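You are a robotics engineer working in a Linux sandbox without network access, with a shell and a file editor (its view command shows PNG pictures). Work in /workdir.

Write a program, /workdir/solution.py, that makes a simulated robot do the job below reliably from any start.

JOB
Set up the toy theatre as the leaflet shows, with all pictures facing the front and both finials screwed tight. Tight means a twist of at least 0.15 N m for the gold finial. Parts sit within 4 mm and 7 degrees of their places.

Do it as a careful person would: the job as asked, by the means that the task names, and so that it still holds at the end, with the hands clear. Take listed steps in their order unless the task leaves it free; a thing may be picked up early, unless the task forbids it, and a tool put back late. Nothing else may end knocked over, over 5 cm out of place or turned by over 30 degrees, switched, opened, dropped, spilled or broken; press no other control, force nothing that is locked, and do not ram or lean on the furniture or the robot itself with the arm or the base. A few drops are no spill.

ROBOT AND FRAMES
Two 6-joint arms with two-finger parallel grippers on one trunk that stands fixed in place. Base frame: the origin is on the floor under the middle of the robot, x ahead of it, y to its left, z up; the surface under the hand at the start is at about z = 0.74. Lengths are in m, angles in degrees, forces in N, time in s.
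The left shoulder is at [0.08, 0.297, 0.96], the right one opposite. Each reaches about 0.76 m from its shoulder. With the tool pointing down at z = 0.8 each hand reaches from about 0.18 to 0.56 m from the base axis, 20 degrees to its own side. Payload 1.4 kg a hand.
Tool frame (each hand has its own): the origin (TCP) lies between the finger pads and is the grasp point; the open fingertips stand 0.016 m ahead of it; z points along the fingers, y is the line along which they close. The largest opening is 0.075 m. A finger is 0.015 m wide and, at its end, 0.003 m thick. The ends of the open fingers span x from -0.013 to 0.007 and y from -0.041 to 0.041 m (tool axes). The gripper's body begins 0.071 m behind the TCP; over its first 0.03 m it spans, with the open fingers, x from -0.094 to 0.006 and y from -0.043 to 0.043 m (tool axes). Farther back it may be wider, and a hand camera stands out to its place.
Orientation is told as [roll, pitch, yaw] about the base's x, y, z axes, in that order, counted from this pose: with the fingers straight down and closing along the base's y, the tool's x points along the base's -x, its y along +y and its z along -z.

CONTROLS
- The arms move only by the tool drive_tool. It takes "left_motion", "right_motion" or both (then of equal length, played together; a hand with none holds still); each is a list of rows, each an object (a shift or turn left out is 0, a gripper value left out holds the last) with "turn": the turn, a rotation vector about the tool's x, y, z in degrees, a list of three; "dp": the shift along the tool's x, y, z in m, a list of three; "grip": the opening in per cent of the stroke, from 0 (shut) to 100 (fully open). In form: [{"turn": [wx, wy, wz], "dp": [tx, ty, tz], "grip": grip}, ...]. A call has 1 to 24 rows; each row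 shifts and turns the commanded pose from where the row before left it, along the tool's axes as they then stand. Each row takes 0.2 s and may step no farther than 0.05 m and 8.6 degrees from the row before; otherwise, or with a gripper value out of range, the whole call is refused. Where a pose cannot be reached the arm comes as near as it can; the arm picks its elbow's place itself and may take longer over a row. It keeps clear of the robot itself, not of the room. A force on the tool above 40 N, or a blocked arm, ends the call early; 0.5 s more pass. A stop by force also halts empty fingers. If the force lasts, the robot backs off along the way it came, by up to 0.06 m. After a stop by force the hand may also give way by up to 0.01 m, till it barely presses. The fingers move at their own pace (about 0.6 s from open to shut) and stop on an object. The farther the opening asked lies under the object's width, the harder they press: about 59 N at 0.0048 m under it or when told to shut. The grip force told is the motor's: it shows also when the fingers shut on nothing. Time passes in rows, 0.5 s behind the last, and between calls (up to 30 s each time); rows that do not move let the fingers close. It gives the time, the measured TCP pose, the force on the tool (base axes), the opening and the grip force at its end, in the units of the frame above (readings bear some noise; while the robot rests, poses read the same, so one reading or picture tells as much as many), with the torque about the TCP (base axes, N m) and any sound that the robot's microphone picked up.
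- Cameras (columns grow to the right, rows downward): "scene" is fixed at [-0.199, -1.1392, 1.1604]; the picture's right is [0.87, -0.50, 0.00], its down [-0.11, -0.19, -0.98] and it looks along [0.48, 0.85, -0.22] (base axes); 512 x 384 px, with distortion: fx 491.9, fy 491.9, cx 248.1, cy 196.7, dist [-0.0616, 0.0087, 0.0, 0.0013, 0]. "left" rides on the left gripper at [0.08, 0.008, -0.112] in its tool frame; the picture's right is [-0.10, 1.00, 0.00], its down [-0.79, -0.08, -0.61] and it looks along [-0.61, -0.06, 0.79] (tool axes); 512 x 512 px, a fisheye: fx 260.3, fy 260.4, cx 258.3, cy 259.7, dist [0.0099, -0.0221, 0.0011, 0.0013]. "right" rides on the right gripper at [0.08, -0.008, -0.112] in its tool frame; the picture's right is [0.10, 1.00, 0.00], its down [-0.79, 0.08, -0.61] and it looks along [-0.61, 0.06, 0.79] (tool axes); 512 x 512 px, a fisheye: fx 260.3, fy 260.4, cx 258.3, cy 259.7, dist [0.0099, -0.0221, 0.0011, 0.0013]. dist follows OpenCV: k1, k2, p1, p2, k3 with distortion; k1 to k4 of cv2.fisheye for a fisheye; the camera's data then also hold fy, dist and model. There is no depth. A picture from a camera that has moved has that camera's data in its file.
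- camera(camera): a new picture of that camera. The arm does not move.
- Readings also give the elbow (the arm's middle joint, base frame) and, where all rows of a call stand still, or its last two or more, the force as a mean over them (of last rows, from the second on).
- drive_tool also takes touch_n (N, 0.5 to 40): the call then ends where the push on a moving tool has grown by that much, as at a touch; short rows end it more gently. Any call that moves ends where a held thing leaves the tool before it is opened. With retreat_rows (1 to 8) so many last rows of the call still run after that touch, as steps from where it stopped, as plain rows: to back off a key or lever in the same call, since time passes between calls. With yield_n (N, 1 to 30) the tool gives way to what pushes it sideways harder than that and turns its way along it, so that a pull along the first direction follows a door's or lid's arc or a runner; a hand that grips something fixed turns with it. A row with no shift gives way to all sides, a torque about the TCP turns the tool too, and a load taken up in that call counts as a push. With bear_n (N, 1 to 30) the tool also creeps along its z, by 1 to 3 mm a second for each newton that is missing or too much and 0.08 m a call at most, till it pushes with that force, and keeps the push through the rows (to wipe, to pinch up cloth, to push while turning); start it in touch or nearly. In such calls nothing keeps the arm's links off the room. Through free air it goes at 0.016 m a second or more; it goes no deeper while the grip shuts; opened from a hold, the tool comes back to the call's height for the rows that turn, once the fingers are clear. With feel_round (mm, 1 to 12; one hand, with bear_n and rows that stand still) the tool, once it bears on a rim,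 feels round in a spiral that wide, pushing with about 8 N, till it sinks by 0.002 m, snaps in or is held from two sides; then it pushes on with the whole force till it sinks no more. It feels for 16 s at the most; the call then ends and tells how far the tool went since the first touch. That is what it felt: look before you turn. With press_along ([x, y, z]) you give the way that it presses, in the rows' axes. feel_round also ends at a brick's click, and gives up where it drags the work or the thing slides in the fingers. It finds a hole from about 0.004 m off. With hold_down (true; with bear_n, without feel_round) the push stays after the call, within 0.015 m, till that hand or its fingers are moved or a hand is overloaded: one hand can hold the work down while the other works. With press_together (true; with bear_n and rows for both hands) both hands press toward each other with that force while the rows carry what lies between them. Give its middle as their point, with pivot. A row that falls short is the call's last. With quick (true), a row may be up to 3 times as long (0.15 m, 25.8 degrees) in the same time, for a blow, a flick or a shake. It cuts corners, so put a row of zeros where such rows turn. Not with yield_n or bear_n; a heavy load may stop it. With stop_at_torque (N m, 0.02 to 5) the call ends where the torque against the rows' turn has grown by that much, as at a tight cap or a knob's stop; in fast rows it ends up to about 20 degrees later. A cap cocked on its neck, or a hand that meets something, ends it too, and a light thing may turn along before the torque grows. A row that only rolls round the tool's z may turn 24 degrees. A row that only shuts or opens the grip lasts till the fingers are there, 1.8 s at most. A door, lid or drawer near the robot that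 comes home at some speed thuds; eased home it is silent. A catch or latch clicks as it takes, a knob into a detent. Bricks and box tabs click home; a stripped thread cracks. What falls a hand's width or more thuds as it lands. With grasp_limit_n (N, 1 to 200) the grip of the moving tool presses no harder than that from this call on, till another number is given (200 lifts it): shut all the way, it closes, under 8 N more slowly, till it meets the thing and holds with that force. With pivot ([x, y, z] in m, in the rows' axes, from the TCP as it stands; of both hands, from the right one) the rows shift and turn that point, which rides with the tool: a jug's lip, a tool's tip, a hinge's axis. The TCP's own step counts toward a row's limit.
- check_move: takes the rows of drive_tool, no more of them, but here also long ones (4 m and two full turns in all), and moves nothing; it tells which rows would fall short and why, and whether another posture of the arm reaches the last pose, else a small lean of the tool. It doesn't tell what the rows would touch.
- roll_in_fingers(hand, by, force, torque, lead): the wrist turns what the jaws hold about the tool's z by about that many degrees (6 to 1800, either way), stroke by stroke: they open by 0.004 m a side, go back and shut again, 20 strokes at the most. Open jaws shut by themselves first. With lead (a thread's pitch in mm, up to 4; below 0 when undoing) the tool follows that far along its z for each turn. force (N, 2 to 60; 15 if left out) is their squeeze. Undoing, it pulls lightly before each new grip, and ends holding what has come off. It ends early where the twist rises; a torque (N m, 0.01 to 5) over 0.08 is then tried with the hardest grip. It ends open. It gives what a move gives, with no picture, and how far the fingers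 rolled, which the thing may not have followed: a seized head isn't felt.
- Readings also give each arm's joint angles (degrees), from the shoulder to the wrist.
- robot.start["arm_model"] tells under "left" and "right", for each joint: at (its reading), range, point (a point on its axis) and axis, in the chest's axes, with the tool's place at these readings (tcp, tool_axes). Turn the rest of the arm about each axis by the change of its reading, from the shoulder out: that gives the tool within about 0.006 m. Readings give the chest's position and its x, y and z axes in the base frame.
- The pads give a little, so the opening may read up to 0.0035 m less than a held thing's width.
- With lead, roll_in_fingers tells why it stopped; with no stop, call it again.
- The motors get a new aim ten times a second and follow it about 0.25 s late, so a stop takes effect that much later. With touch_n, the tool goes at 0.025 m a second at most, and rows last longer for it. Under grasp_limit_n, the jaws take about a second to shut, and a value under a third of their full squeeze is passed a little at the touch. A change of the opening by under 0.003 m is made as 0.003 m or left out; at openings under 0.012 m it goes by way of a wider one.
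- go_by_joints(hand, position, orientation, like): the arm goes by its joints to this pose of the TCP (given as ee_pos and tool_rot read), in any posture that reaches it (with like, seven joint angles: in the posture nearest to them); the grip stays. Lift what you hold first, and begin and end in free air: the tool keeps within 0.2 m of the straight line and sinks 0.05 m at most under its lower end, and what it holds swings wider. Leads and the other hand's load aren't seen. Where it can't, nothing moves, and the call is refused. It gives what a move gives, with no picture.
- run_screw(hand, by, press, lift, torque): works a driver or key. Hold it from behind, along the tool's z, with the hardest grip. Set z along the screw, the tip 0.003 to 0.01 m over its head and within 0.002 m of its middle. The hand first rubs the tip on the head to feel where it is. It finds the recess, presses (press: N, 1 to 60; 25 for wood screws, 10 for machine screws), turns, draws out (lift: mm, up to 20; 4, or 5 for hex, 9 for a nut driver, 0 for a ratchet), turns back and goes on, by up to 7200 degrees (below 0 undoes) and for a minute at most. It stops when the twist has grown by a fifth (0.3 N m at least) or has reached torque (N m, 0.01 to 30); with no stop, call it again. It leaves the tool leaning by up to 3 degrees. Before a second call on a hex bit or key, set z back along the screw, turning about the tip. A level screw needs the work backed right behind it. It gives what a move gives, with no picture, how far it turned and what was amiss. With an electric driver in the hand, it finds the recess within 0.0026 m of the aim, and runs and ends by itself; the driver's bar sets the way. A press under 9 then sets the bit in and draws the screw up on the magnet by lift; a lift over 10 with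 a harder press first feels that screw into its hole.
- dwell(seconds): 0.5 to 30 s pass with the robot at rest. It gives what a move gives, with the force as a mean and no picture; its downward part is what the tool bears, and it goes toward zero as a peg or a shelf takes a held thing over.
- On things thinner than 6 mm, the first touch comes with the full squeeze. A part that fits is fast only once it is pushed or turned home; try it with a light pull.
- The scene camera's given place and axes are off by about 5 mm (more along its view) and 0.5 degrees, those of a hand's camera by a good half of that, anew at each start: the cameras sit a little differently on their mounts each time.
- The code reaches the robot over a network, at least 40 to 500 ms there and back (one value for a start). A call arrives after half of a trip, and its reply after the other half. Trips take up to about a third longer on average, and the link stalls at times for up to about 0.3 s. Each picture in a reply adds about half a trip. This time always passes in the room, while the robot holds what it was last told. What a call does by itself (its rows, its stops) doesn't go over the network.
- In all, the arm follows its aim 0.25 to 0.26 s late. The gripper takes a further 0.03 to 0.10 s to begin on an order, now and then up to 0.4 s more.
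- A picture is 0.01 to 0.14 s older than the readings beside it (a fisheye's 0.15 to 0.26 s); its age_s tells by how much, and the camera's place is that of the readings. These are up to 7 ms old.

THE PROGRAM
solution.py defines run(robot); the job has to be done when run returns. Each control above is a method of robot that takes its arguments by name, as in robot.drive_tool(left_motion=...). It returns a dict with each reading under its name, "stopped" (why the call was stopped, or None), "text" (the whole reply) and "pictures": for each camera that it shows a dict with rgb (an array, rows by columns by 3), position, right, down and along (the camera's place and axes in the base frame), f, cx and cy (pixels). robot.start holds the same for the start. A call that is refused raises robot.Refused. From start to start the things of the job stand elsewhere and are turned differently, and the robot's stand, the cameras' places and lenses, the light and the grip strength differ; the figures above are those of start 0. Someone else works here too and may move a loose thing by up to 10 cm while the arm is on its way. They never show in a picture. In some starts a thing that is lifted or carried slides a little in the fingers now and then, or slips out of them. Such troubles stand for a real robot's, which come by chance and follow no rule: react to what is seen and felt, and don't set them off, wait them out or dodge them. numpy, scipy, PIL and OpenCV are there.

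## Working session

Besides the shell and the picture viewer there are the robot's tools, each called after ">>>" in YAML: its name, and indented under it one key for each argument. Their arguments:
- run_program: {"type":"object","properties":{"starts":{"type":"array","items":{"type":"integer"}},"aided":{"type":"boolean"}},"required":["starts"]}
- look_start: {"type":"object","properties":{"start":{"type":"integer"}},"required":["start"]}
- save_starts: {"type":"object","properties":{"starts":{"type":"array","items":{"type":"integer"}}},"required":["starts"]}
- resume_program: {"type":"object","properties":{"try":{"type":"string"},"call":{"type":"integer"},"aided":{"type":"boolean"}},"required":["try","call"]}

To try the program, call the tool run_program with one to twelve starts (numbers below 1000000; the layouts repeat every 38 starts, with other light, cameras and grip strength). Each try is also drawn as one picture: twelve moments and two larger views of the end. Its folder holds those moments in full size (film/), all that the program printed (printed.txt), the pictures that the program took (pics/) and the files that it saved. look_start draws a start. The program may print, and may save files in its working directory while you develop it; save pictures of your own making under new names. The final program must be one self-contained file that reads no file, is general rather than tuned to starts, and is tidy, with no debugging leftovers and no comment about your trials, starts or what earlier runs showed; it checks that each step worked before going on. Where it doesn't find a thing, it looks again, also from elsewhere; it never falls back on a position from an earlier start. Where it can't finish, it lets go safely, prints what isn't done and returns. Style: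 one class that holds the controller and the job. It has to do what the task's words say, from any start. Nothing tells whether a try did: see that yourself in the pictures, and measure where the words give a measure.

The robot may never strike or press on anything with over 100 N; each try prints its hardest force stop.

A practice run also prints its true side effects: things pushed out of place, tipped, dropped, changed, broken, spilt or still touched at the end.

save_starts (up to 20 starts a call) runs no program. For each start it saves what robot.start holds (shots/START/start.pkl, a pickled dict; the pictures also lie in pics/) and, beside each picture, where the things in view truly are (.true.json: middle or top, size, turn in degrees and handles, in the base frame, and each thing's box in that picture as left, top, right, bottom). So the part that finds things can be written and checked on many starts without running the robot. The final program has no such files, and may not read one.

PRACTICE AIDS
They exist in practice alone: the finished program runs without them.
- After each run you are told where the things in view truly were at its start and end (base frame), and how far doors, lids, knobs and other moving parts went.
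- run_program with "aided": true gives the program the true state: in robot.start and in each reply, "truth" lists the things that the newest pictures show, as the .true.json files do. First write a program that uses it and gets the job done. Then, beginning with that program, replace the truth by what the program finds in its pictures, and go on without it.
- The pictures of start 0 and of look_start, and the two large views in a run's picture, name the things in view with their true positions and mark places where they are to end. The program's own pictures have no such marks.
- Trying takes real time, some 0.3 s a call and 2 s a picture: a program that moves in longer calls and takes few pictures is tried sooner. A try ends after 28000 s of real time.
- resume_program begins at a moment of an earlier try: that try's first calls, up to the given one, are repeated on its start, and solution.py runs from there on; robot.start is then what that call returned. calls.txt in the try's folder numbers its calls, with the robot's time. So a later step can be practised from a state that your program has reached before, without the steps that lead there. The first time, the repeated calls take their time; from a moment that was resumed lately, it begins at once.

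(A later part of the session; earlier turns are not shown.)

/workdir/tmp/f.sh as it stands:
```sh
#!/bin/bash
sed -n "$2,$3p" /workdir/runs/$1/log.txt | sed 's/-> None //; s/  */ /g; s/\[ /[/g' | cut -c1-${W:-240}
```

View /workdir/runs/034_start104/film.png

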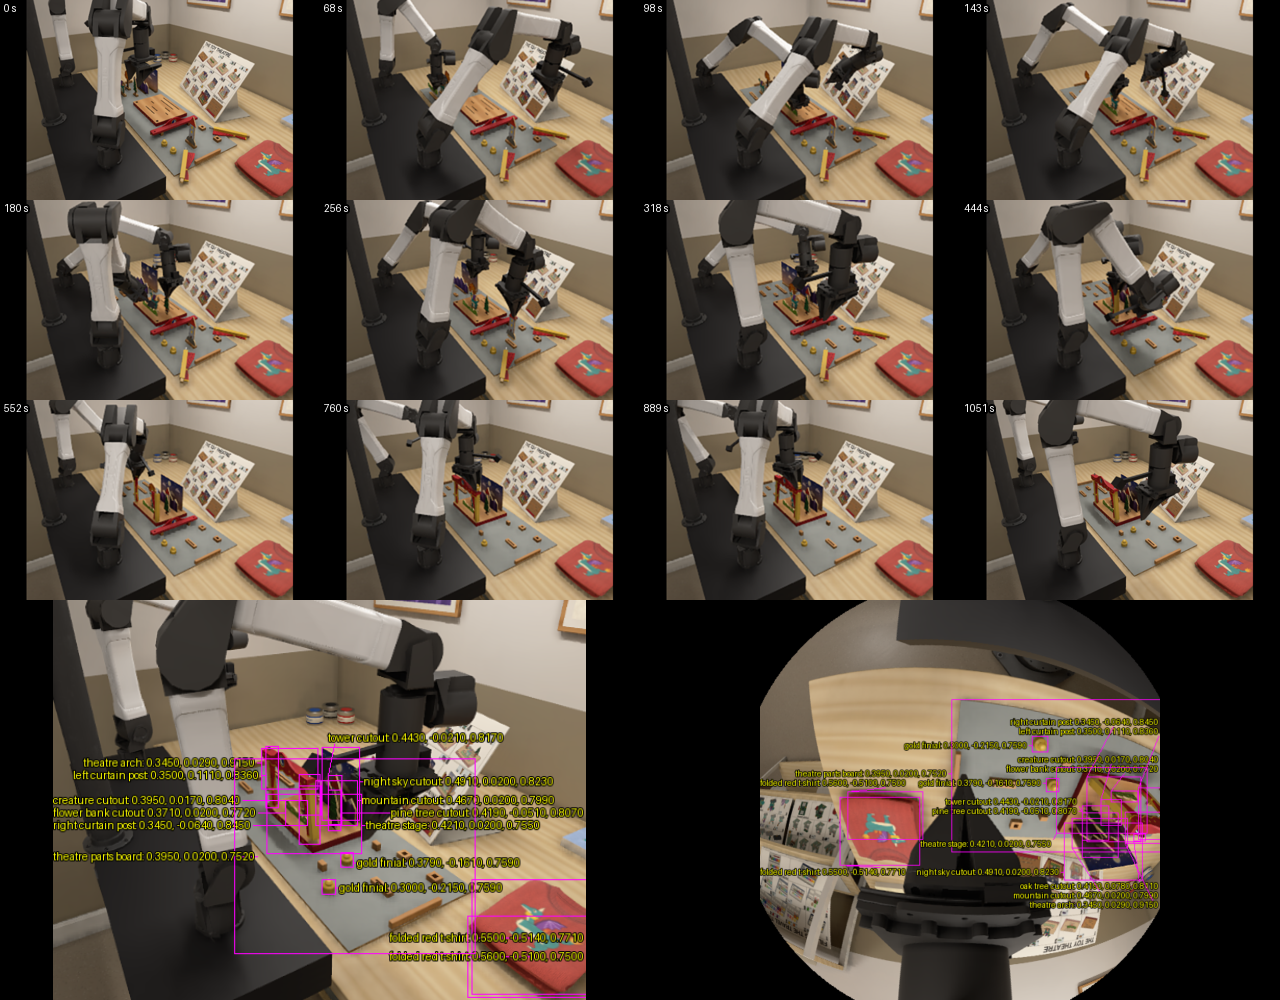

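```bash
cd /workdir && W=230 tmp/f.sh 034_start104 590 720
```

```text
 #354 > insert arch right
 #355 < travel right [352.1 -5.7 973.2] -> True 6.6s F[-4.5 -4.3 -2.3] w22.9 err[0.8 -3.8 -1.7 -0.4 -0.2 -0.5]
 #356 align ok 0.2s [(703, 0.82)] {'stage': (134, 0.77), 'arch': (153, 0.86), 'left post': (0, 0.0), 'right post': (12, 0.5)} r[0.5 -0.6 0.2 0.1 0.2 0.1] pt[0. -0. -0. -0. 0.1 0.1] pt[-0. -0. -0. -0. -0. -0.] pt[-0. -0. -0. -0. -0
 seen 0.92 col 0.54 sh 0.86
 #356 > stand_by arch right array
 #356 > aim left array 0.19 0.6109 [[0.4 -0.1 1.1]] [[array,array]]
 #357 < travel left [287.6 126.4 1047.9] -> True 3.3s F[0. 0.5 -3.4] w0.0 err[1.4 -0.7 -0.8 0.1 0.6 0.2]
 #357 < aim -> True 4.4s 
 #357 < stand_by -> [right,left] 4.4s 
 #359 align ok 0.5s [(695, 0.86), (1651, 0.79)] {'stage': (418, 0.91), 'arch': (327, 0.8), 'left post': (186, 0.94), 'right post': (198, 0.79)} r[-0.1 -0. 0. -0. 0. 0. ] l[0.2 0.2 0.1 -0.2 -0.1 -0. ] st[0. -0.4 0. 0. 0. 0.1] pt[-0
 seen 0.92 col 0.49 sh 0.80
 #360 < move right [350. -7.3 947.1] 2.2s F[0.7 0.4 -0.2] w22.9 err[-0.9 -0.8 -1.2 -0.1 0.3 0. ]
 #362 align ok 0.5s [(674, 0.77), (1504, 0.78)] {'stage': (415, 0.77), 'arch': (317, 0.73), 'left post': (159, 0.89), 'right post': (179, 0.77)} r[-0. 0.2 0.2 -0. 0.1 -0.2] l[0.1 -0. 0.1 0. 0. -0. ] pt[0. 0. -0. -0.1 -0.1 0. ] pt[
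 seen 0.94 col 0.49 sh 0.73 miss [-1.4 -0.8 29.1 -1.2 -0.8 29.9] tilt [-0.2 0.2 0.1]
 #362 > peck arch right [right,left]
 #363 < move right [350.2 -7.3 940.2] 0.004 1.9s F[0.6 1.1 -0.3] w22.9 err[-0.9 -1.4 -3.7 -0.2 0.2 -0.1]
 #365 align ok 0.4s [(661, 0.76), (1432, 0.78)] {'stage': (407, 0.77), 'arch': (298, 0.73), 'left post': (138, 0.92), 'right post': (170, 0.77)} r[-0.5 0.5 0.2 0. -0. -0.1] l[-0.1 -0.1 -0. -0. 0. -0. ] pt[-0. 0. -0.2 0.2 0.1 -0. ]
 seen 0.93 col 0.50 sh 0.73 miss [-1.8 -0.4 20. -1.4 -0.4 19.9] tilt [0. 0.3 0.1]
 #366 < move right [350.2 -7.7 930. ] 0.002 4.1s F[-0.5 -1. -1.1] w22.9 err[-1.7 -0.5 -2.5 -0.2 0.4 -0.1]
 #368 align ok 0.4s [(649, 0.77), (1418, 0.77)] {'stage': (404, 0.78), 'arch': (305, 0.75), 'left post': (127, 0.92), 'right post': (161, 0.75)} r[0. 0.1 -0. -0. -0. 0. ] l[0. -0.1 -0. -0. -0. 0. ] pt[-0. -0. 0.1 -0. 0.1 0. ] pt[0
 seen 0.92 col 0.50 sh 0.75 miss [-1.2 -0.2 10.7 -1.1 -0.2 11.4] tilt [-0.2 0.6 0. ]
 #368 < peck 10.5s 
 #368 < insert -> [right,left] 29.5s 
 #368 > press_home arch right [right,left]
 #369 < move right [349.4 -8.1 912.4] 0.002 6.0s F[1.2 1.9 4.9] w22.9 err[1. -0.4 4.4 -0.1 -0.1 -0.1]
 #371 align ok 0.4s [(676, 0.74), (1389, 0.79)] {'stage': (454, 0.7), 'arch': (286, 0.87), 'left post': (127, 0.93), 'right post': (164, 0.8)} r[0. -0.1 -0.1 -0. 0. 0. ] l[0.1 -0.1 -0. -0. -0. 0. ] pt[-0.1 0.1 -0.2 0. 0.1 -0. ] pt
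 seen 0.93 col 0.49 sh 0.87 miss [0.4 -0.6 0. -0.6 -0.6 0.3] tilt [-0.1 -0. -0.3]
 #372 < move right [350.7 -7.9 916.6] 0.002 4.2s F[-1.1 -0.8 1.2] w22.9 err[-0.5 -0.2 0.5 0.1 -0.1 -0.1]
 #373 < set_opening right 0.033 1.3s F[-0.1 -0.8 0.1] w32.9
 #373 < press_home 14.1s 
 #374 < move right [350.1 -16.1 966.5] 1.4s F[0.1 -0.3 -0.7] w32.9 err[-0.7 -0. 0.1 0. -0. 0.1]
 #376 align ok 0.5s [(920, 0.73), (1446, 0.79)] {'stage': (466, 0.67), 'arch': (374, 0.88), 'left post': (140, 0.88), 'right post': (171, 0.75)} r[-0.6 0.6 0.6 0. 0. -0.2] l[-0.1 -0. -0.1 -0. 0. -0. ] pt[0.3 -0.5 -0.4 -0.2 -0.6 -0
 seen 0.93 col 0.55 sh 0.88 miss [1. -0.3 -0. -0.9 -0.3 0.2] tilt [-0.1 -0.7 -0.5]
#376 < install 64.3s 
== checkpoint 376 right finial t=611.3
#376 > install right finial
 #376 plan right finial 1.9 r24 1s
 #376 > take right finial thing
 #377 < set_opening right 0.038 1.2s F[0.9 -0.2 -0.5] w38.1
 #378 < travel right [308.1 -270.3 810.4] -> True 1.7s F[0.7 0.5 -0.2] w38.1 err[-0.9 -0.1 2. -0.1 0.1 0.1]
 #379 align ok 0.5s [(981, 0.89)] {'stage': (163, 0.94), 'right finial': (55, 0.93), 'right post': (210, 0.91), 'arch': (61, 0.85)} r[-0.6 0.4 -0.4 -0.2 0. -0.2] st[-0.3 0.5 0. 0. 0. -0.1] pt[0.1 -0.2 -1.5 0. -0. -0. ] pt[0. 0. 0.
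 seen 0.95 col 0.62 sh 0.93
 #380 < move right [308.1 -270.5 788.9] 1.1s F[1.4 0.1 0.3] w38.1 err[-1.7 -0.9 -1.6 -0.1 -0.1 -0.3]
 #381 align ok 0.3s [(858, 0.88)] {'stage': (167, 0.93), 'right finial': (62, 0.97), 'right post': (199, 0.87), 'arch': (9, 0.33)} r[0.3 -0.2 -0.3 -0.1 0.1 0.2] st[-0. 0.3 0. 0. 0. -0. ] pt[0.3 0.1 -1.2 0. -0. -0. ] pt[0. 0. 0. -0
 seen 0.96 col 0.61 sh 0.97
 #382 < move right [308.4 -270.4 767.7] 1.0s F[0. 0.1 0.1] w38.1 err[-1. -1.3 -2.2 -0.3 0.1 0.1]
 #383 align ok 0.4s [(756, 0.86)] {'stage': (161, 0.96), 'right finial': (62, 0.98), 'right post': (165, 0.85), 'arch': (0, 0.0)} r[0.4 -0.5 -0.1 -0.1 0. 0.2] pt[0.5 0.1 -0.8 0. -0. -0. ] pt[0. 0. 0. -0.2 0.2 -0.1] pt[0. 0. 0. 0. 
 seen 0.91 col 0.56 sh 0.98
 #384 < move right [308.9 -270.3 767. ] 0.7s F[1. -0.2 1. ] w38.1 err[-1.5 -1.8 -0.9 0.1 0.3 -0.2]
 #385 < set_opening right 0 0.7s F[-0.7 0.6 -0.8] w22.6
 #385 < take 10.1s 
 #386 < move right [308.1 -270.6 796.5] 1.7s F[0.2 -0.1 -1.7] w22.6 err[0.5 1.8 1.2 -0.1 0.3 0.1]
 #386 > insert right finial right
 #387 < travel right [353.6 -82.2 968. ] -> True 3.4s F[0.9 0.6 0.2] w22.6 err[-1.3 -0.6 -0.8 0.2 -0.1 -0.2]
 #388 align ok 0.3s [(1019, 0.87)] {'stage': (207, 0.87), 'right finial': (42, 1.0), 'right post': (54, 0.96), 'arch': (73, 0.97)} r[-0.5 -0.2 0.2 0.1 0.1 0.2] st[-0.1 -0.5 0. 0. 0. 0.1] pt[-0.2 0.1 0.1 0. 0. -0. ] pt[-0. -0. -0. 
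 seen 0.91 col 0.68 sh 1.00 miss [-0.4 1.8 38.1 -0.4 1.8 38.1] tilt [0.2 -0.2 -0.9]
 #388 > stand_by right finial right array
 #388 > aim left array 0.19 0.6109 [[0.4 -0.1 1.1]] [[array,array],[array,array],[array,array],[array,array]]
 #389 < travel left [290.9 83.3 1037. ] -> True 3.9s F[1.2 0.2 1.9] w0.0 err[-0.7 -0.5 -0.5 0.3 0.1 -0.4]
 #389 < aim -> True 6.4s 
 #389 < stand_by -> [right,left] 6.4s 
 #391 align ok 0.6s [(1026, 0.86), (1387, 0.76)] {'stage': (462, 0.89), 'right finial': (80, 0.81), 'right post': (198, 0.84), 'arch': (251, 0.88)} r[0.1 -0.1 -0.2 0.1 0. -0.1] l[0.2 0.4 0. -0. 0.1 0.3] st[0. -0.3 0. 0. 0. 0. ] pt
 seen 0.90 col 0.54 sh 0.81 miss [-0.3 1.5 40.1 -0.3 1.5 40.1] tilt [0.3 -0.1 -0.8]
 #391 > peck right finial right [right,left]
 #392 < move right [352.5 -83.5 943.3] 0.004 2.5s F[-0.1 0.1 1.1] w22.6 err[0.1 -0.7 -2.8 0. 0.1 0.1]
 #394 align ok 0.4s [(1005, 0.89), (1366, 0.77)] {'stage': (505, 0.92), 'right finial': (75, 0.87), 'right post': (189, 0.79), 'arch': (230, 0.87)} r[-1.4 -0.2 -0.1 -0. -0.1 -0.2] l[0.2 0.1 0.3 0. 0. -0. ] st[0.6 0.2 0. 0. 0. -0.1
 seen 0.89 col 0.53 sh 0.87 miss [-0.3 -0.5 13.2 -0.3 -0.5 13.2] tilt [0.1 0.2 -0.1]
 #395 < move right [352.3 -77.3 931.9] 0.002 3.4s F[1. 0.1 4.5] w22.6 err[-0.7 -2.1 2.6 -0.3 0. -0.1]
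 #397 align ok 0.4s [(986, 0.89), (1345, 0.77)] {'stage': (496, 0.92), 'right finial': (69, 0.9), 'right post': (189, 0.81), 'arch': (208, 0.83)} r[1.6 -0.2 -0. -0. 0. 0.2] l[0. 0.1 0. 0. 0. 0. ] pt[-0. -0.1 -0. 0. 0. 0. ] pt[-0. 
 seen 0.90 col 0.55 sh 0.90 miss [0.3 0.1 7.1 0.3 0.1 7.1] tilt [-0.3 0. -0.5]
 #398 < move right [352.1 -81. 943.4] 0.004 4.3s F[0.7 1. -1.1] w22.6 err[-0.4 -0.7 -0.6 -0.1 -0.1 0.1]
 #400 align ok 0.3s [(1031, 0.86), (1347, 0.72)] {'stage': (511, 0.91), 'right finial': (72, 0.82), 'right post': (197, 0.73), 'arch': (224, 0.48)} r[0.1 -0.4 0.1 0. -0.1 -0. ] l[0.1 0.3 -0.1 0. 0. 0. ] st[0. -0.3 0. 0. 0. -0. ] p
 seen 0.90 col 0.54 sh 0.82 miss [1.1 -0.4 15. 1.1 -0.4 15. ] tilt [0. -0. 0.5]
 #401 < move right [351. -81.2 929.8] 0.002 5.9s F[-0.1 0. 4.6] w22.6 err[0.5 0.1 4.3 0.1 -0.1 -0.1]
 #403 align ok 0.3s [(1015, 0.9), (1365, 0.76)] {'stage': (517, 0.91), 'right finial': (73, 0.92), 'right post': (193, 0.83), 'arch': (209, 0.85)} r[0.3 0.2 -0.4 0. 0.2 -0. ] l[-0.1 -0. 0. 0. 0. -0. ] pt[0.1 -0.1 0.2 0. 0. -0. ] p
 seen 0.89 col 0.55 sh 0.92 miss [0.6 -0.5 7. 0.6 -0.5 7. ] tilt [-0. -0.2 -0.5]
 #404 < move right [350.9 -81.1 943.5] 0.004 4.5s F[0.3 -1.1 -2.1] w22.6 err[-0. -0.5 -1.6 -0.1 0. 0. ]
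 #406 align ok 0.4s [(1021, 0.88), (1357, 0.76)] {'stage': (516, 0.91), 'right finial': (75, 0.89), 'right post': (199, 0.77), 'arch': (212, 0.77)} r[0.1 -0.8 0.5 0.1 -0. 0.1] l[0.1 0.2 0. 0. -0. 0. ] pt[-0.1 0.1 -0.2 0. 0. -0. ] 
 seen 0.91 col 0.54 sh 0.89 miss [0.8 -0.5 13.8 0.8 -0.5 13.8] tilt [-0.1 -0. 0.1]
 #407 < move right [350.5 -80.6 929.8] 0.002 6.4s F[0.7 -0.4 3.7] w22.6 err[1. -0.1 4.5 -0.1 -0.3 0. ]
 #409 align ok 0.3s [(1002, 0.9), (1356, 0.77)] {'stage': (511, 0.91), 'right finial': (72, 0.93), 'right post': (191, 0.83), 'arch': (206, 0.85)} r[0. 0.4 -0.3 -0. 0. -0. ] l[-0.1 -0.1 0. -0. 0. -0. ] pt[0. -0.1 0.1 0. 0. -0. ] p
 seen 0.89 col 0.55 sh 0.93 miss [0.7 -0.3 7. 0.7 -0.3 7. ] tilt [-0.2 -0.2 -0.1]
 #410 < move right [350.5 -80.7 943.5] 0.004 4.9s F[-0.5 -0.2 -1.9] w22.6 err[0.5 -1. -2. -0.2 0. -0. ]
 #412 align ok 0.3s [(1012, 0.89), (1367, 0.76)] {'stage': (519, 0.9), 'right finial': (73, 0.9), 'right post': (198, 0.79), 'arch': (215, 0.81)} r[-0.3 -0.5 0.1 0.1 -0.1 -0. ] l[0.1 0.2 -0. 0. -0. 0. ] pt[-0. 0. -0. 0. 0. -0.] pt
 seen 0.89 col 0.54 sh 0.90 miss [0.8 -0.5 13.9 0.8 -0.5 13.9] tilt [-0.1 -0. 0.1]
 #413 < move right [349.9 -80.4 929.7] 0.002 6.7s F[0.7 0.4 5.2] w22.6 err[0.8 -0.2 4.7 0. -0.3 -0.2]
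 #415 align ok 0.4s [(990, 0.89), (1364, 0.78)] {'stage': (515, 0.91), 'right finial': (75, 0.92), 'right post': (186, 0.83), 'arch': (207, 0.87)} r[0.5 0.3 -0.2 -0. 0.2 0.1] l[-0.1 -0.1 0. -0. 0. -0. ] pt[-0. -0. -0. 0. 0. -0.] p
 seen 0.89 col 0.54 sh 0.92 miss [0.7 -0.4 7. 0.7 -0.4 7. ] tilt [-0.1 -0.4 -0.3]
 #416 < move right [350.1 -80.8 943.5] 0.004 4.4s F[-0.1 -1.2 -1.6] w22.6 err[0. -0.8 -1.9 -0.3 -0.1 0.1]
 #418 align ok 0.4s [(996, 0.9), (1366, 0.77)] {'stage': (513, 0.91), 'right finial': (73, 0.93), 'right post': (195, 0.78), 'arch': (215, 0.82)} r[-0.1 -0.9 0.3 0.1 -0.2 0. ] l[0.1 0.1 -0. 0. -0. 0. ] pt[-0.1 0.1 -0.2 0. 0. 0. ] 
 seen 0.89 col 0.52 sh 0.93 miss [0.6 -0.3 13.5 0.6 -0.3 13.5] tilt [-0.1 -0.2 0.2]
 #419 < move right [349.8 -80. 929.9] 0.002 5.8s F[0.3 0.3 4.3] w22.6 err[0.9 -0.2 4.3 -0. -0.5 -0.2]
 #421 align ok 0.4s [(995, 0.89), (1366, 0.77)] {'stage': (512, 0.91), 'right finial': (73, 0.82), 'right post': (188, 0.84), 'arch': (208, 0.85)} r[0.3 1. -0.3 -0.1 0.1 0. ] l[-0.1 -0.1 -0. -0. 0. -0. ] st[-0.3 -0. 0. 0. 0. 0. ] 
 seen 0.92 col 0.52 sh 0.82 miss [0.5 0. 6.8 0.5 0. 6.8] tilt [-0.2 -0.5 -0.3]
 #422 < move right [349.7 -81. 943.8] 0.004 4.1s F[-1.7 -2.4 -2.8] w22.6 err[0.8 -0.7 -1.1 -0.4 -0. 0.1]
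 #424 align ok 0.3s [(1023, 0.89), (1377, 0.75)] {'stage': (518, 0.88), 'right finial': (75, 0.93), 'right post': (199, 0.77), 'arch': (221, 0.8)} r[-0.6 -0.7 0.3 0.2 -0.1 -0.1] l[0.1 0.1 -0. 0. -0. 0. ] pt[-0.1 0.2 -0.3 0. 0. 0. 
 seen 0.90 col 0.52 sh 0.93 miss [0.7 -0.1 14.3 0.7 -0.1 14.3] tilt [-0.2 -0.1 0.4]
 #425 < move right [348.7 -80.4 930.2] 0.002 4.6s F[1.6 0.5 3. ] w22.6 err[1.7 0.4 4.2 -0. -0.4 -0.1]
 #427 align ok 0.4s [(991, 0.9), (1356, 0.76)] {'stage': (509, 0.91), 'right finial': (70, 0.91), 'right post': (186, 0.83), 'arch': (204, 0.86)} r[0.4 0.6 -0.2 -0.1 0.2 0.1] l[-0.1 -0.1 0. -0. 0. -0. ] pt[0.2 -0.2 0.4 0. 0. -0. ]
 seen 0.89 col 0.54 sh 0.91 miss [0.5 -0.2 7. 0.5 -0.2 7. ] tilt [-0.2 -0.5 -0.3]
 #428 < move right [349.7 -80.5 943.7] 0.004 4.1s F[-0.5 -0.1 -0.9] w22.6 err[1. -1. -1.6 -0.2 -0.2 -0.1]
 #430 align ok 0.4s [(1003, 0.89), (1368, 0.76)] {'stage': (518, 0.91), 'right finial': (74, 0.93), 'right post': (198, 0.77), 'arch': (213, 0.82)} r[-0.7 -0.3 0.3 0. -0.1 -0.1] l[0.1 0.1 0. 0. -0. 0. ] pt[-0. 0. -0. 0. 0. -0.] pt
 seen 0.91 col 0.53 sh 0.93 miss [0.7 -0.4 14.1 0.7 -0.4 14.1] tilt [-0.1 -0.2 0.2]
 #431 < move right [349.7 -80.4 929.8] 0.002 6.8s F[1.1 0.6 5.6] w22.6 err[0.4 -0.2 4.4 -0.1 -0.4 -0. ]
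 #433 align ok 0.4s [(979, 0.89), (1364, 0.77)] {'stage': (505, 0.91), 'right finial': (75, 0.92), 'right post': (188, 0.84), 'arch': (207, 0.86)} r[0.1 0.1 -0.4 0.1 0.1 0. ] l[-0. -0.1 0. -0. 0. -0. ] pt[0. -0.1 0.1 0. 0. 0. ] pt
 seen 0.92 col 0.52 sh 0.92 miss [0.6 -0.3 7. 0.6 -0.3 7. ] tilt [-0.1 -0.5 -0.2]
 #434 < move right [349.5 -80.5 943.6] 0.004 4.1s F[-0.6 -1. -1.8] w22.6 err[1.5 -0.1 -2.6 -0.5 0. 0.1]
 #436 align ok 0.4s [(1018, 0.89), (1352, 0.77)] {'stage': (513, 0.91), 'right finial': (71, 0.96), 'right post': (196, 0.79), 'arch': (210, 0.8)} r[-0.5 -0.5 0.4 0.1 -0.1 -0.1] l[0. 0.1 0. 0. -0. 0. ] pt[-0.1 0.1 -0.1 0. 0. 0. ] 
 seen 0.90 col 0.53 sh 0.96 miss [0.7 -0.1 12.8 0.7 -0.1 12.8] tilt [-0.3 0.1 0.3]
 #437 < move right [349.2 -78.4 929.9] 0.002 4.6s F[1.7 1.7 3. ] w22.6 err[1.3 -0.6 4.6 -0. -0.2 -0.1]
 #439 align ok 0.4s [(994, 0.9), (1378, 0.77)] {'stage': (515, 0.92), 'right finial': (71, 0.86), 'right post': (191, 0.83), 'arch': (219, 0.84)} r[1.1 0.5 -0.1 -0.1 0.2 0.1] l[-0. -0.1 0. -0. 0. -0. ] pt[-0. 0. 0. 0. 0. 0.] pt[0.
 seen 0.92 col 0.54 sh 0.86 miss [0.5 -0.2 6.8 0.5 -0.2 6.8] tilt [-0.2 -0.2 -0.4]
 #440 < move right [350.1 -80.1 943.7] 0.004 4.1s F[-1.3 -0.9 -0.9] w22.6 err[0.7 -0.4 0. -0.3 -0. 0. ]
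 #442 align ok 0.4s [(1017, 0.86), (1385, 0.71)] {'stage': (524, 0.9), 'right finial': (70, 0.84), 'right post': (196, 0.74), 'arch': (220, 0.46)} r[-0.1 -0.3 0.3 0. -0.1 -0. ] l[0. 0. -0. 0. -0. 0.] pt[-0.1 0.1 -0.2 0. 0. 0. ] pt
 seen 0.93 col 0.53 sh 0.84 miss [1.2 -0.3 15.5 1.2 -0.3 15.5] tilt [-0.2 0. 0.4]
 #443 < move right [348.1 -80.5 930.1] 0.002 4.9s F[2.1 1. 2.2] w22.6 err[1.5 0.3 4.3 0.1 -0.3 0. ]
 #445 align ok 0.5s [(992, 0.9), (1372, 0.77)] {'stage': (512, 0.91), 'right finial': (74, 0.92), 'right post': (188, 0.82), 'arch': (208, 0.85)} r[0.4 0.1 -0.3 0. 0.1 0.1] l[-0. -0. 0. -0. 0. -0.] pt[0.1 -0.3 0.4 0. 0. 0. ] pt[0.
 seen 0.91 col 0.54 sh 0.92 miss [0.7 -0.4 7.1 0.7 -0.4 7.1] tilt [0. -0.4 -0.4]
 #446 < move right [349.3 -80.2 943.5] 0.004 3.9s F[0.3 -0.2 -2.3] w22.6 err[0.6 -0.7 -1.8 -0.2 -0.2 -0. ]
 #448 align ok 0.4s [(1002, 0.89), (1363, 0.76)] {'stage': (514, 0.9), 'right finial': (75, 0.95), 'right post': (201, 0.77), 'arch': (211, 0.81)} r[-0.1 -0.4 0.3 0.1 -0.1 -0. ] l[0. 0.1 -0. 0. -0. 0. ] pt[-0.1 0.1 -0.2 0. 0. -0. 
 seen 0.90 col 0.53 sh 0.95 miss [0.7 -0.2 13.7 0.7 -0.2 13.7] tilt [0. -0.2 0.2]
 #449 < move right [349.6 -79.3 929.8] 0.002 6.7s F[0.6 1.5 5. ] w22.6 err[0.8 -0.5 4.2 -0. -0.3 0.1]
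 #451 align ok 0.3s [(990, 0.89), (1365, 0.77)] {'stage': (506, 0.91), 'right finial': (72, 0.92), 'right post': (187, 0.84), 'arch': (209, 0.86)} r[0.1 0.5 -0.5 -0. 0.1 -0. ] l[-0. -0.1 0. -0. 0. -0. ] pt[0. -0. 0.1 0. 0. -0. ] p
 seen 0.93 col 0.54 sh 0.92 miss [0.5 -0. 6.9 0.5 -0. 6.9] tilt [-0.1 -0.4 -0. ]
 #452 < move right [349.6 -80.2 943.6] 0.004 4.5s F[2. 3.4 1.2] w22.6 err[1.5 -0.7 -0.8 -0.1 -0.1 -0. ]
 #454 align ok 0.4s [(1007, 0.88), (1367, 0.76)] {'stage': (509, 0.88), 'right finial': (73, 0.89), 'right post': (197, 0.77), 'arch': (214, 0.81)} r[-1. 0. 0.5 -0.1 0. -0.2] l[0. 0.1 0. 0. -0. 0. ] pt[-0.1 0.1 -0.2 0. 0. 0. ] pt[
 seen 0.90 col 0.54 sh 0.89 miss [0.6 -0.1 14.5 0.6 -0.1 14.5] tilt [-0.1 -0. 0.3]
 #455 < move right [347.5 -78.8 929.9] 0.002 4.9s F[1.6 0.8 2.6] w22.6 err[1.2 -1.3 4.3 0.1 -0.5 -0.1]
 #457 align ok 0.3s [(989, 0.89), (1371, 0.77)] {'stage': (507, 0.91), 'right finial': (74, 0.91), 'right post': (186, 0.82), 'arch': (210, 0.86)} r[0.7 -0.1 -0.5 0.1 0. 0.2] l[-0. -0.1 -0. -0. 0. -0. ] pt[-0. 0. 0. 0. 0. -0.] pt[
 seen 0.92 col 0.53 sh 0.91 miss [0.3 -0.1 6.9 0.3 -0.1 6.9] tilt [0.1 -0.6 -0.6]
 #458 < move right [349. -80.5 943.7] 0.004 3.4s F[-1.9 -1. -2. ] w22.6 err[1.1 -0.4 -6.4 -0.4 0.1 0.1]
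```

```bash
cd /workdir && cat dev/harness.py && cat tmp/u1.py tmp/crop.py tmp/mont.py
```

```text
# development only: logs, overlays and checkpoints round the builder
import pickle as _pk, time as _time, os as _os, traceback as _tb
np.set_printoptions(precision=1, suppress=True, linewidth=200)
_K = np.r_[[1e3] * 3, [1 / DEG] * 3]
_log = None
def say(*a):
    global _log
    _log = _log or open('log.txt', 'w'); print(*a, file=_log, flush=True)
def _overlay(view, nodes, wanted):
    im = cv2.resize(np.clip(255 * (view.rgb.clip(0) / 255) ** 0.85, 0, 255).astype(np.uint8), None, fx=2, fy=2, interpolation=cv2.INTER_CUBIC)
    m = outlines(view, nodes, wanted)
    if len(m.owner):
        st, me = find_steps(m, 3); f = ((abs(st) < 1.2) & (me > 0.15)).any(1)
        for p, g in zip(m.pixels, f):
            c = ((p + 0.5) * 2 - 0.5) * 16; cv2.circle(im, (int(c[0]), int(c[1])), 12, (0, 255, 0) if g else (255, 0, 255), -1, cv2.LINE_AA, 4)
    return im[..., ::-1]
class Spy:
    def __init__(s, robot): s.r = robot; s.start = robot.start; s.Refused = getattr(robot, 'Refused', Exception); s.n = 0; s.t = 0; s.calls = []; s.last = {}
    def __getattr__(s, name):
        def f(**kw):
            r = getattr(s.r, name)(**kw); s.n += 1; s.t = r.get('time', s.t)
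            if name != 'camera': s.last = r
            s.calls.append((s.n, name, kw, {k: v for k, v in r.items() if k not in ('pictures', 'text')}))
            extra = [l for l in r['text'].split('\n') if l and not l.startswith(('left_', 'right_', 'chest', 'time', 'left joints', 'right joints'))] if name != 'camera' else []
            if r['stopped'] or extra: say(f'   #{s.n} {name} !', r['stopped'], extra)
            return r
        return f
class Dev(TheatreBuilder):
    depth = 0; QUIET = ('other', 'nodes', 'call', 'room', 'balls', 'body', 'view_of', 'snap', 'keep', 'drive', 'route', 'align', 'look', 'misses', 'goal_costs', 'source_costs', 'meeting', 'watch', 'above', 'glide', 'doubt', 'standoff', 'withdraw', 'close_in', 'let_go', 'target', 'stroke', 'scattered', 'swung', 'pulled', 'shut_idle', 'squeeze', 'engaged', 'seated', 'free_spots', 'handle_hold', 'next_part', 'build', 'reach', 'outlook', 'holder', 'crossing', 'guesses', 'refit', 'touch', 'board_in', 'threaded', 'settle', 'regrip', 'prepare', 'assemble')
    def __init__(s, robot):
        super().__init__(Spy(robot)); s.lessons = []; _os.makedirs('ov', exist_ok=True)
    def align(s, views, loose=(), *a, **kw):
        before = [v.hand.tool.pose for v in views] + [s.stage.pose] + [n.pose for n, _ in loose]; t = _time.time()
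        r = super().align(views, loose, *a, **kw)
        after = [v.hand.tool.pose for v in views] + [s.stage.pose] + [n.pose for n, _ in loose]
        say('  ' * s.depth + f'#{s.robot.n} align', 'ok' if r.good else 'BAD', f'{_time.time()-t:.1f}s', [(c, round(float(x), 2)) for c, x in r.by_view], {k: (r.count[k], round(x, 2)) for k, x in r.share.items() if k != 'board'},
            *[f'{n}{twist_to(x, y) * _K}' for n, x, y in zip([v.hand.name[0] for v in views] + ['st'] + ['pt'] * 9, before, after) if n != 'st' or np.abs(twist_to(x, y) * _K).max() > 0.25])
        for k, v in enumerate(views):
            n = s.robot.n - len(views) + 1 + k
            cv2.imwrite(f'ov/{n:03d}_{v.hand.name}.jpg', _overlay(v, s.nodes(), [x for x in s.nodes() if x is not s.table]))
            root = np.eye(6)
            s.lessons.append(dict(n=n, hand=v.hand.name, good=r.good, joints=v.hand.joints, read=v.hand.read, tool=v.hand.tool.pose, before=before[k], eye=v.hand.eye.pose, opening=v.hand.opening, held=v.hand.held and v.hand.held.name,
                                  poses={x.name: world(x) for x in s.nodes() + v.blinds}, by_view=r.by_view[k]))
        return r
    def watch(s, part, *a, **kw):
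        r = super().watch(part, *a, **kw); m = s.misses(part) * 1e3
        seen, col = agreement(r.views, s.nodes(), part)
        say('  ' * s.depth + f'      seen {seen:.2f} col {col.mean():.2f} sh {r.share[part.name]:.2f}', *(('miss', m.ravel(), 'tilt', spin_of((inverse(s.target(part)) @ world(part))[:3, :3]) / DEG) if np.abs(m).max() < 45 else ()))
        return r
    def glide(s, hand, aim, step, **kw):
        d = (aim - hand.aim)[:3, 3]; r0 = hand.read; r = super().glide(hand, aim, step, **kw)
        if _tb.extract_stack()[-2].name != 'move': say('  ' * s.depth + f'#{s.robot.n} glide', d * 1e3, 'went', (hand.read - r0)[:3, 3] * 1e3, 'lead', (hand.aim - hand.read)[:3, 3] * 1e3, 'F', s.reading(hand))
        return r
    def reading(s, h): return np.array(s.robot.last.get(h.name + '_wrist_force', (0, 0, 0)))
    def persist(s, action, *part):
        s.checkpoint(part[0].name if part else 'step'); return TheatreBuilder.persist(s, action, *part)
    def recover(s, part):
        s.checkpoint('RECOVER'); return TheatreBuilder.recover(s, part)
    def sweep(s, hand, tools, **kw):
        r = super().sweep(hand, tools, **kw)
        say('  ' * s.depth + f'#{s.robot.n} sweep {len(tools)}', r, 'J6', round(hand.joints[5] / DEG), 'Tz', hand.twist, 'F', s.reading(hand), 'err', (hand.tool.pose - tools[-1])[:3, 3] * 1e3); return r
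    def plan(s, part):
        t = _time.time(); c, holds = super().plan(part)
        say('  ' * s.depth + f'#{s.robot.n} plan {part.name} {c:.1f}', *[f'{h.hand.name[0]}{h.width*1e3:.0f}' for h in holds], f'{_time.time()-t:.0f}s'); return c, holds
    def locate(s, parts, views):
        t = _time.time(); _pk.dump((parts, views, s.nodes()), open(f'views_{s.robot.n:03d}.pkl', 'wb')); r = super().locate(parts, views)
        say('  ' * s.depth + f'#{s.robot.n} locate {len(views)} views {_time.time()-t:.0f}s', *[f'{p.name} ' + ('MISSING' if p in r else str(apply(inverse(s.table.pose) @ world(p), p.model.middle) * 1e3)) for p in parts]); return r
    def checkpoint(s, tag):
        _pk.dump({k: v for k, v in vars(s).items() if k not in ('robot', 'lessons', 'setbacks')}, open(f'state_{s.robot.n:03d}.pkl', 'wb')); say(f'== checkpoint {s.robot.n} {tag} t={s.robot.t}')
def _short(x):
    if isinstance(x, Thing): return getattr(x, 'name', 'thing')
    if isinstance(x, np.ndarray): return str(x[:3, 3] * 1e3) if x.shape == (4, 4) else str(x) if x.size < 7 else 'array'
    if isinstance(x, (list, tuple)): return '[' + ','.join(_short(y) for y in x[:4]) + ']'
    return f'{x:.4g}' if isinstance(x, float) else str(x)
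def _wrap(name):
    def f(s, *a, **kw):
        t = _time.time(); big = name not in ('move', 'set_opening', 'travel')
        if big: say('  ' * s.depth + f'#{s.robot.n} > {name}', *map(_short, a))
        s.depth += 1
        try: r = getattr(TheatreBuilder, name)(s, *a, **kw)
        except RuntimeError as e:
            if not hasattr(e, 'told'): e.told = say(f'#{s.robot.n} !! {name}:', e)
            raise
        finally: s.depth -= 1
        more = ''
        if not big: h = a[0]; more = f'F{s.reading(h)} w{h.opening*1e3:.1f}' + (f' err{np.r_[(h.tool.pose[:3,3]-a[1][:3,3])*1e3, spin_of(h.tool.pose[:3,:3]@a[1][:3,:3].T)/DEG]}' if name != 'set_opening' else '')
        say('  ' * s.depth + f'#{s.robot.n} < {name}', *(() if big else map(_short, a)), '->', _short(r), f'{_time.time()-t:.1f}s', more); return r
    return f
for _n, _f in list(vars(TheatreBuilder).items()):
    if callable(_f) and not _n.startswith('_') and _n not in Dev.QUIET and _n not in vars(Dev): setattr(Dev, _n, _wrap(_n))
def run(robot):
    t = _time.time()
    if 'RESUME' in globals():
        d = Dev.__new__(Dev); d.robot = Spy(robot); d.lessons = []; _os.makedirs('ov', exist_ok=True); restore(d, '/workdir/runs/' + RESUME); Dev.prepare = lambda s: None
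    else: d = Dev(robot)
    try: dev_main(d)
    except Exception: say(_tb.format_exc()); print(_tb.format_exc().strip().split('\n')[-1])
    finally:
        _pk.dump((d.lessons, d.robot.calls), open('record.pkl', 'wb')); d.checkpoint('end'); print(f'real {_time.time()-t:.0f}s')
def restore(d, path):
    vars(d).update(_pk.load(open(path, 'rb'))); d.setbacks = (RuntimeError, d.robot.Refused); d.depth = 0; d.robot.n = int(path.split('_')[-1][:-4]); renew(d)
def renew(d):
    fresh = make_parts(); d.P = {p.name: p for p in d.parts}; d.parts = [d.P[f.name] for f in fresh]
    for f, p in zip(fresh, d.parts):
        for k, v in vars(f).items():
            if k not in ('parent', 'pose', 'done') or not hasattr(p, k): setattr(p, k, [d.P[x.name] for x in v] if k == 'bearers' else v)
        p.grips = make_grips(p)
    if d.table.parent is not None:
        d.table.parent, d.table.pose = None, d.board.pose
        for p in d.parts: p.done = p.parent is d.stage
        for h in d.hands: h.squeeze = h.twist = 0
# finial heights at pecks, relative to stage, post, arch
import sys,pickle,re; sys.path.insert(0,'/workdir/dev')
from off import *
import __main__; __main__.Thing=Thing
P={p.name:p for p in make_parts()}
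for run in sys.argv[1:]:
    L,C=pickle.load(open(f'runs/{run}/record.pkl','rb')); byn={l['n']:l for l in L}
    t=open(f'runs/{run}/log.txt').read().split('\n'); name=None; out=[]; low=False
    for l in t:
        m=re.search(r'> (peck|screw) (\w+) finial',l)
        if m:
            if m.group(1)=='peck': print(run,m.group(2)); k=0
            name=m.group(2); mode=m.group(1); cnt=0
        if '< screw' in l or '!!' in l: name=None
        if name and '< move' in l: low='0.002' in l
        m=re.search(r'#(\d+) align ok',l)
        if m and name and (low or mode=='screw'):
            cnt+=1
            if cnt>(5 if mode=='peck' else 1): continue
            Q=byn[int(m.group(1))]['poses']; S=inverse(Q['stage']); f=P[name+' finial']
            z=(S@Q[f.name])[:3,3]-f.place[:3,3]
            rel=[(S@Q[b.name]@inverse(b.place)@f.place)[:3,3]-f.place[:3,3] for b in f.bearers]
            print('  ',mode,m.group(1),'finial',z*1e3,'post',rel[0]*1e3,'arch',rel[1]*1e3)
"""crop.py out RUN part size n... : crops (raw | overlay) round a part in pictures"""
import sys,pickle,glob; sys.path.insert(0,'/workdir/dev')
from off import *
import __main__; __main__.Thing=Thing
out,run,name,size=sys.argv[1:5]; size=int(size)
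L,C=pickle.load(open(f'/workdir/runs/{run}/record.pkl','rb')); d=state(run); tiles=[]
for n in map(int,sys.argv[5:]):
    l=[x for x in L if x['n']==n][-1]; h=d.left if l['hand']=='left' else d.right
    v=d.optics[h.name]; h.tool.pose=l['tool']; h.eye.pose=l['eye']; v.eye=h.eye
    P=l['poses'].get(name,l['poses']['stage']); mid=d.P[name].model.middle if name in d.P else 0*Z
    c=(project(v,apply(P,mid[None]))[0]*2).astype(int).clip(size,1024-size)
    im=cv2.imread(f'/workdir/runs/{run}/ov/{n:03d}_{h.name}.jpg')[c[1]-size:c[1]+size,c[0]-size:c[0]+size]
    im=cv2.resize(im,(400,400),interpolation=cv2.INTER_CUBIC); cv2.putText(im,f'{n} {h.name}',(5,20),0,0.6,(0,255,255),2); tiles.append(im)
while len(tiles)%4: tiles.append(0*tiles[0])
cv2.imwrite(out,np.vstack([np.hstack(tiles[k:k+4]) for k in range(0,len(tiles),4)]))
import cv2, numpy as np, sys
def mont(files, out, cols, scale=1):
    ims=[cv2.imread(f) for f in files]
    h=max(i.shape[0] for i in ims); w=max(i.shape[1] for i in ims)
    rows=(len(ims)+cols-1)//cols
    M=np.zeros((rows*h,cols*w,3),np.uint8)
    for k,i in enumerate(ims):
        M[(k//cols)*h:(k//cols)*h+i.shape[0],(k%cols)*w:(k%cols)*w+i.shape[1]]=i
    if scale!=1: M=cv2.resize(M,None,fx=scale,fy=scale,interpolation=cv2.INTER_CUBIC)
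    cv2.imwrite(out,M)
if __name__=='__main__':
    mont(sys.argv[4:],sys.argv[1],int(sys.argv[2]),float(sys.argv[3]))
```

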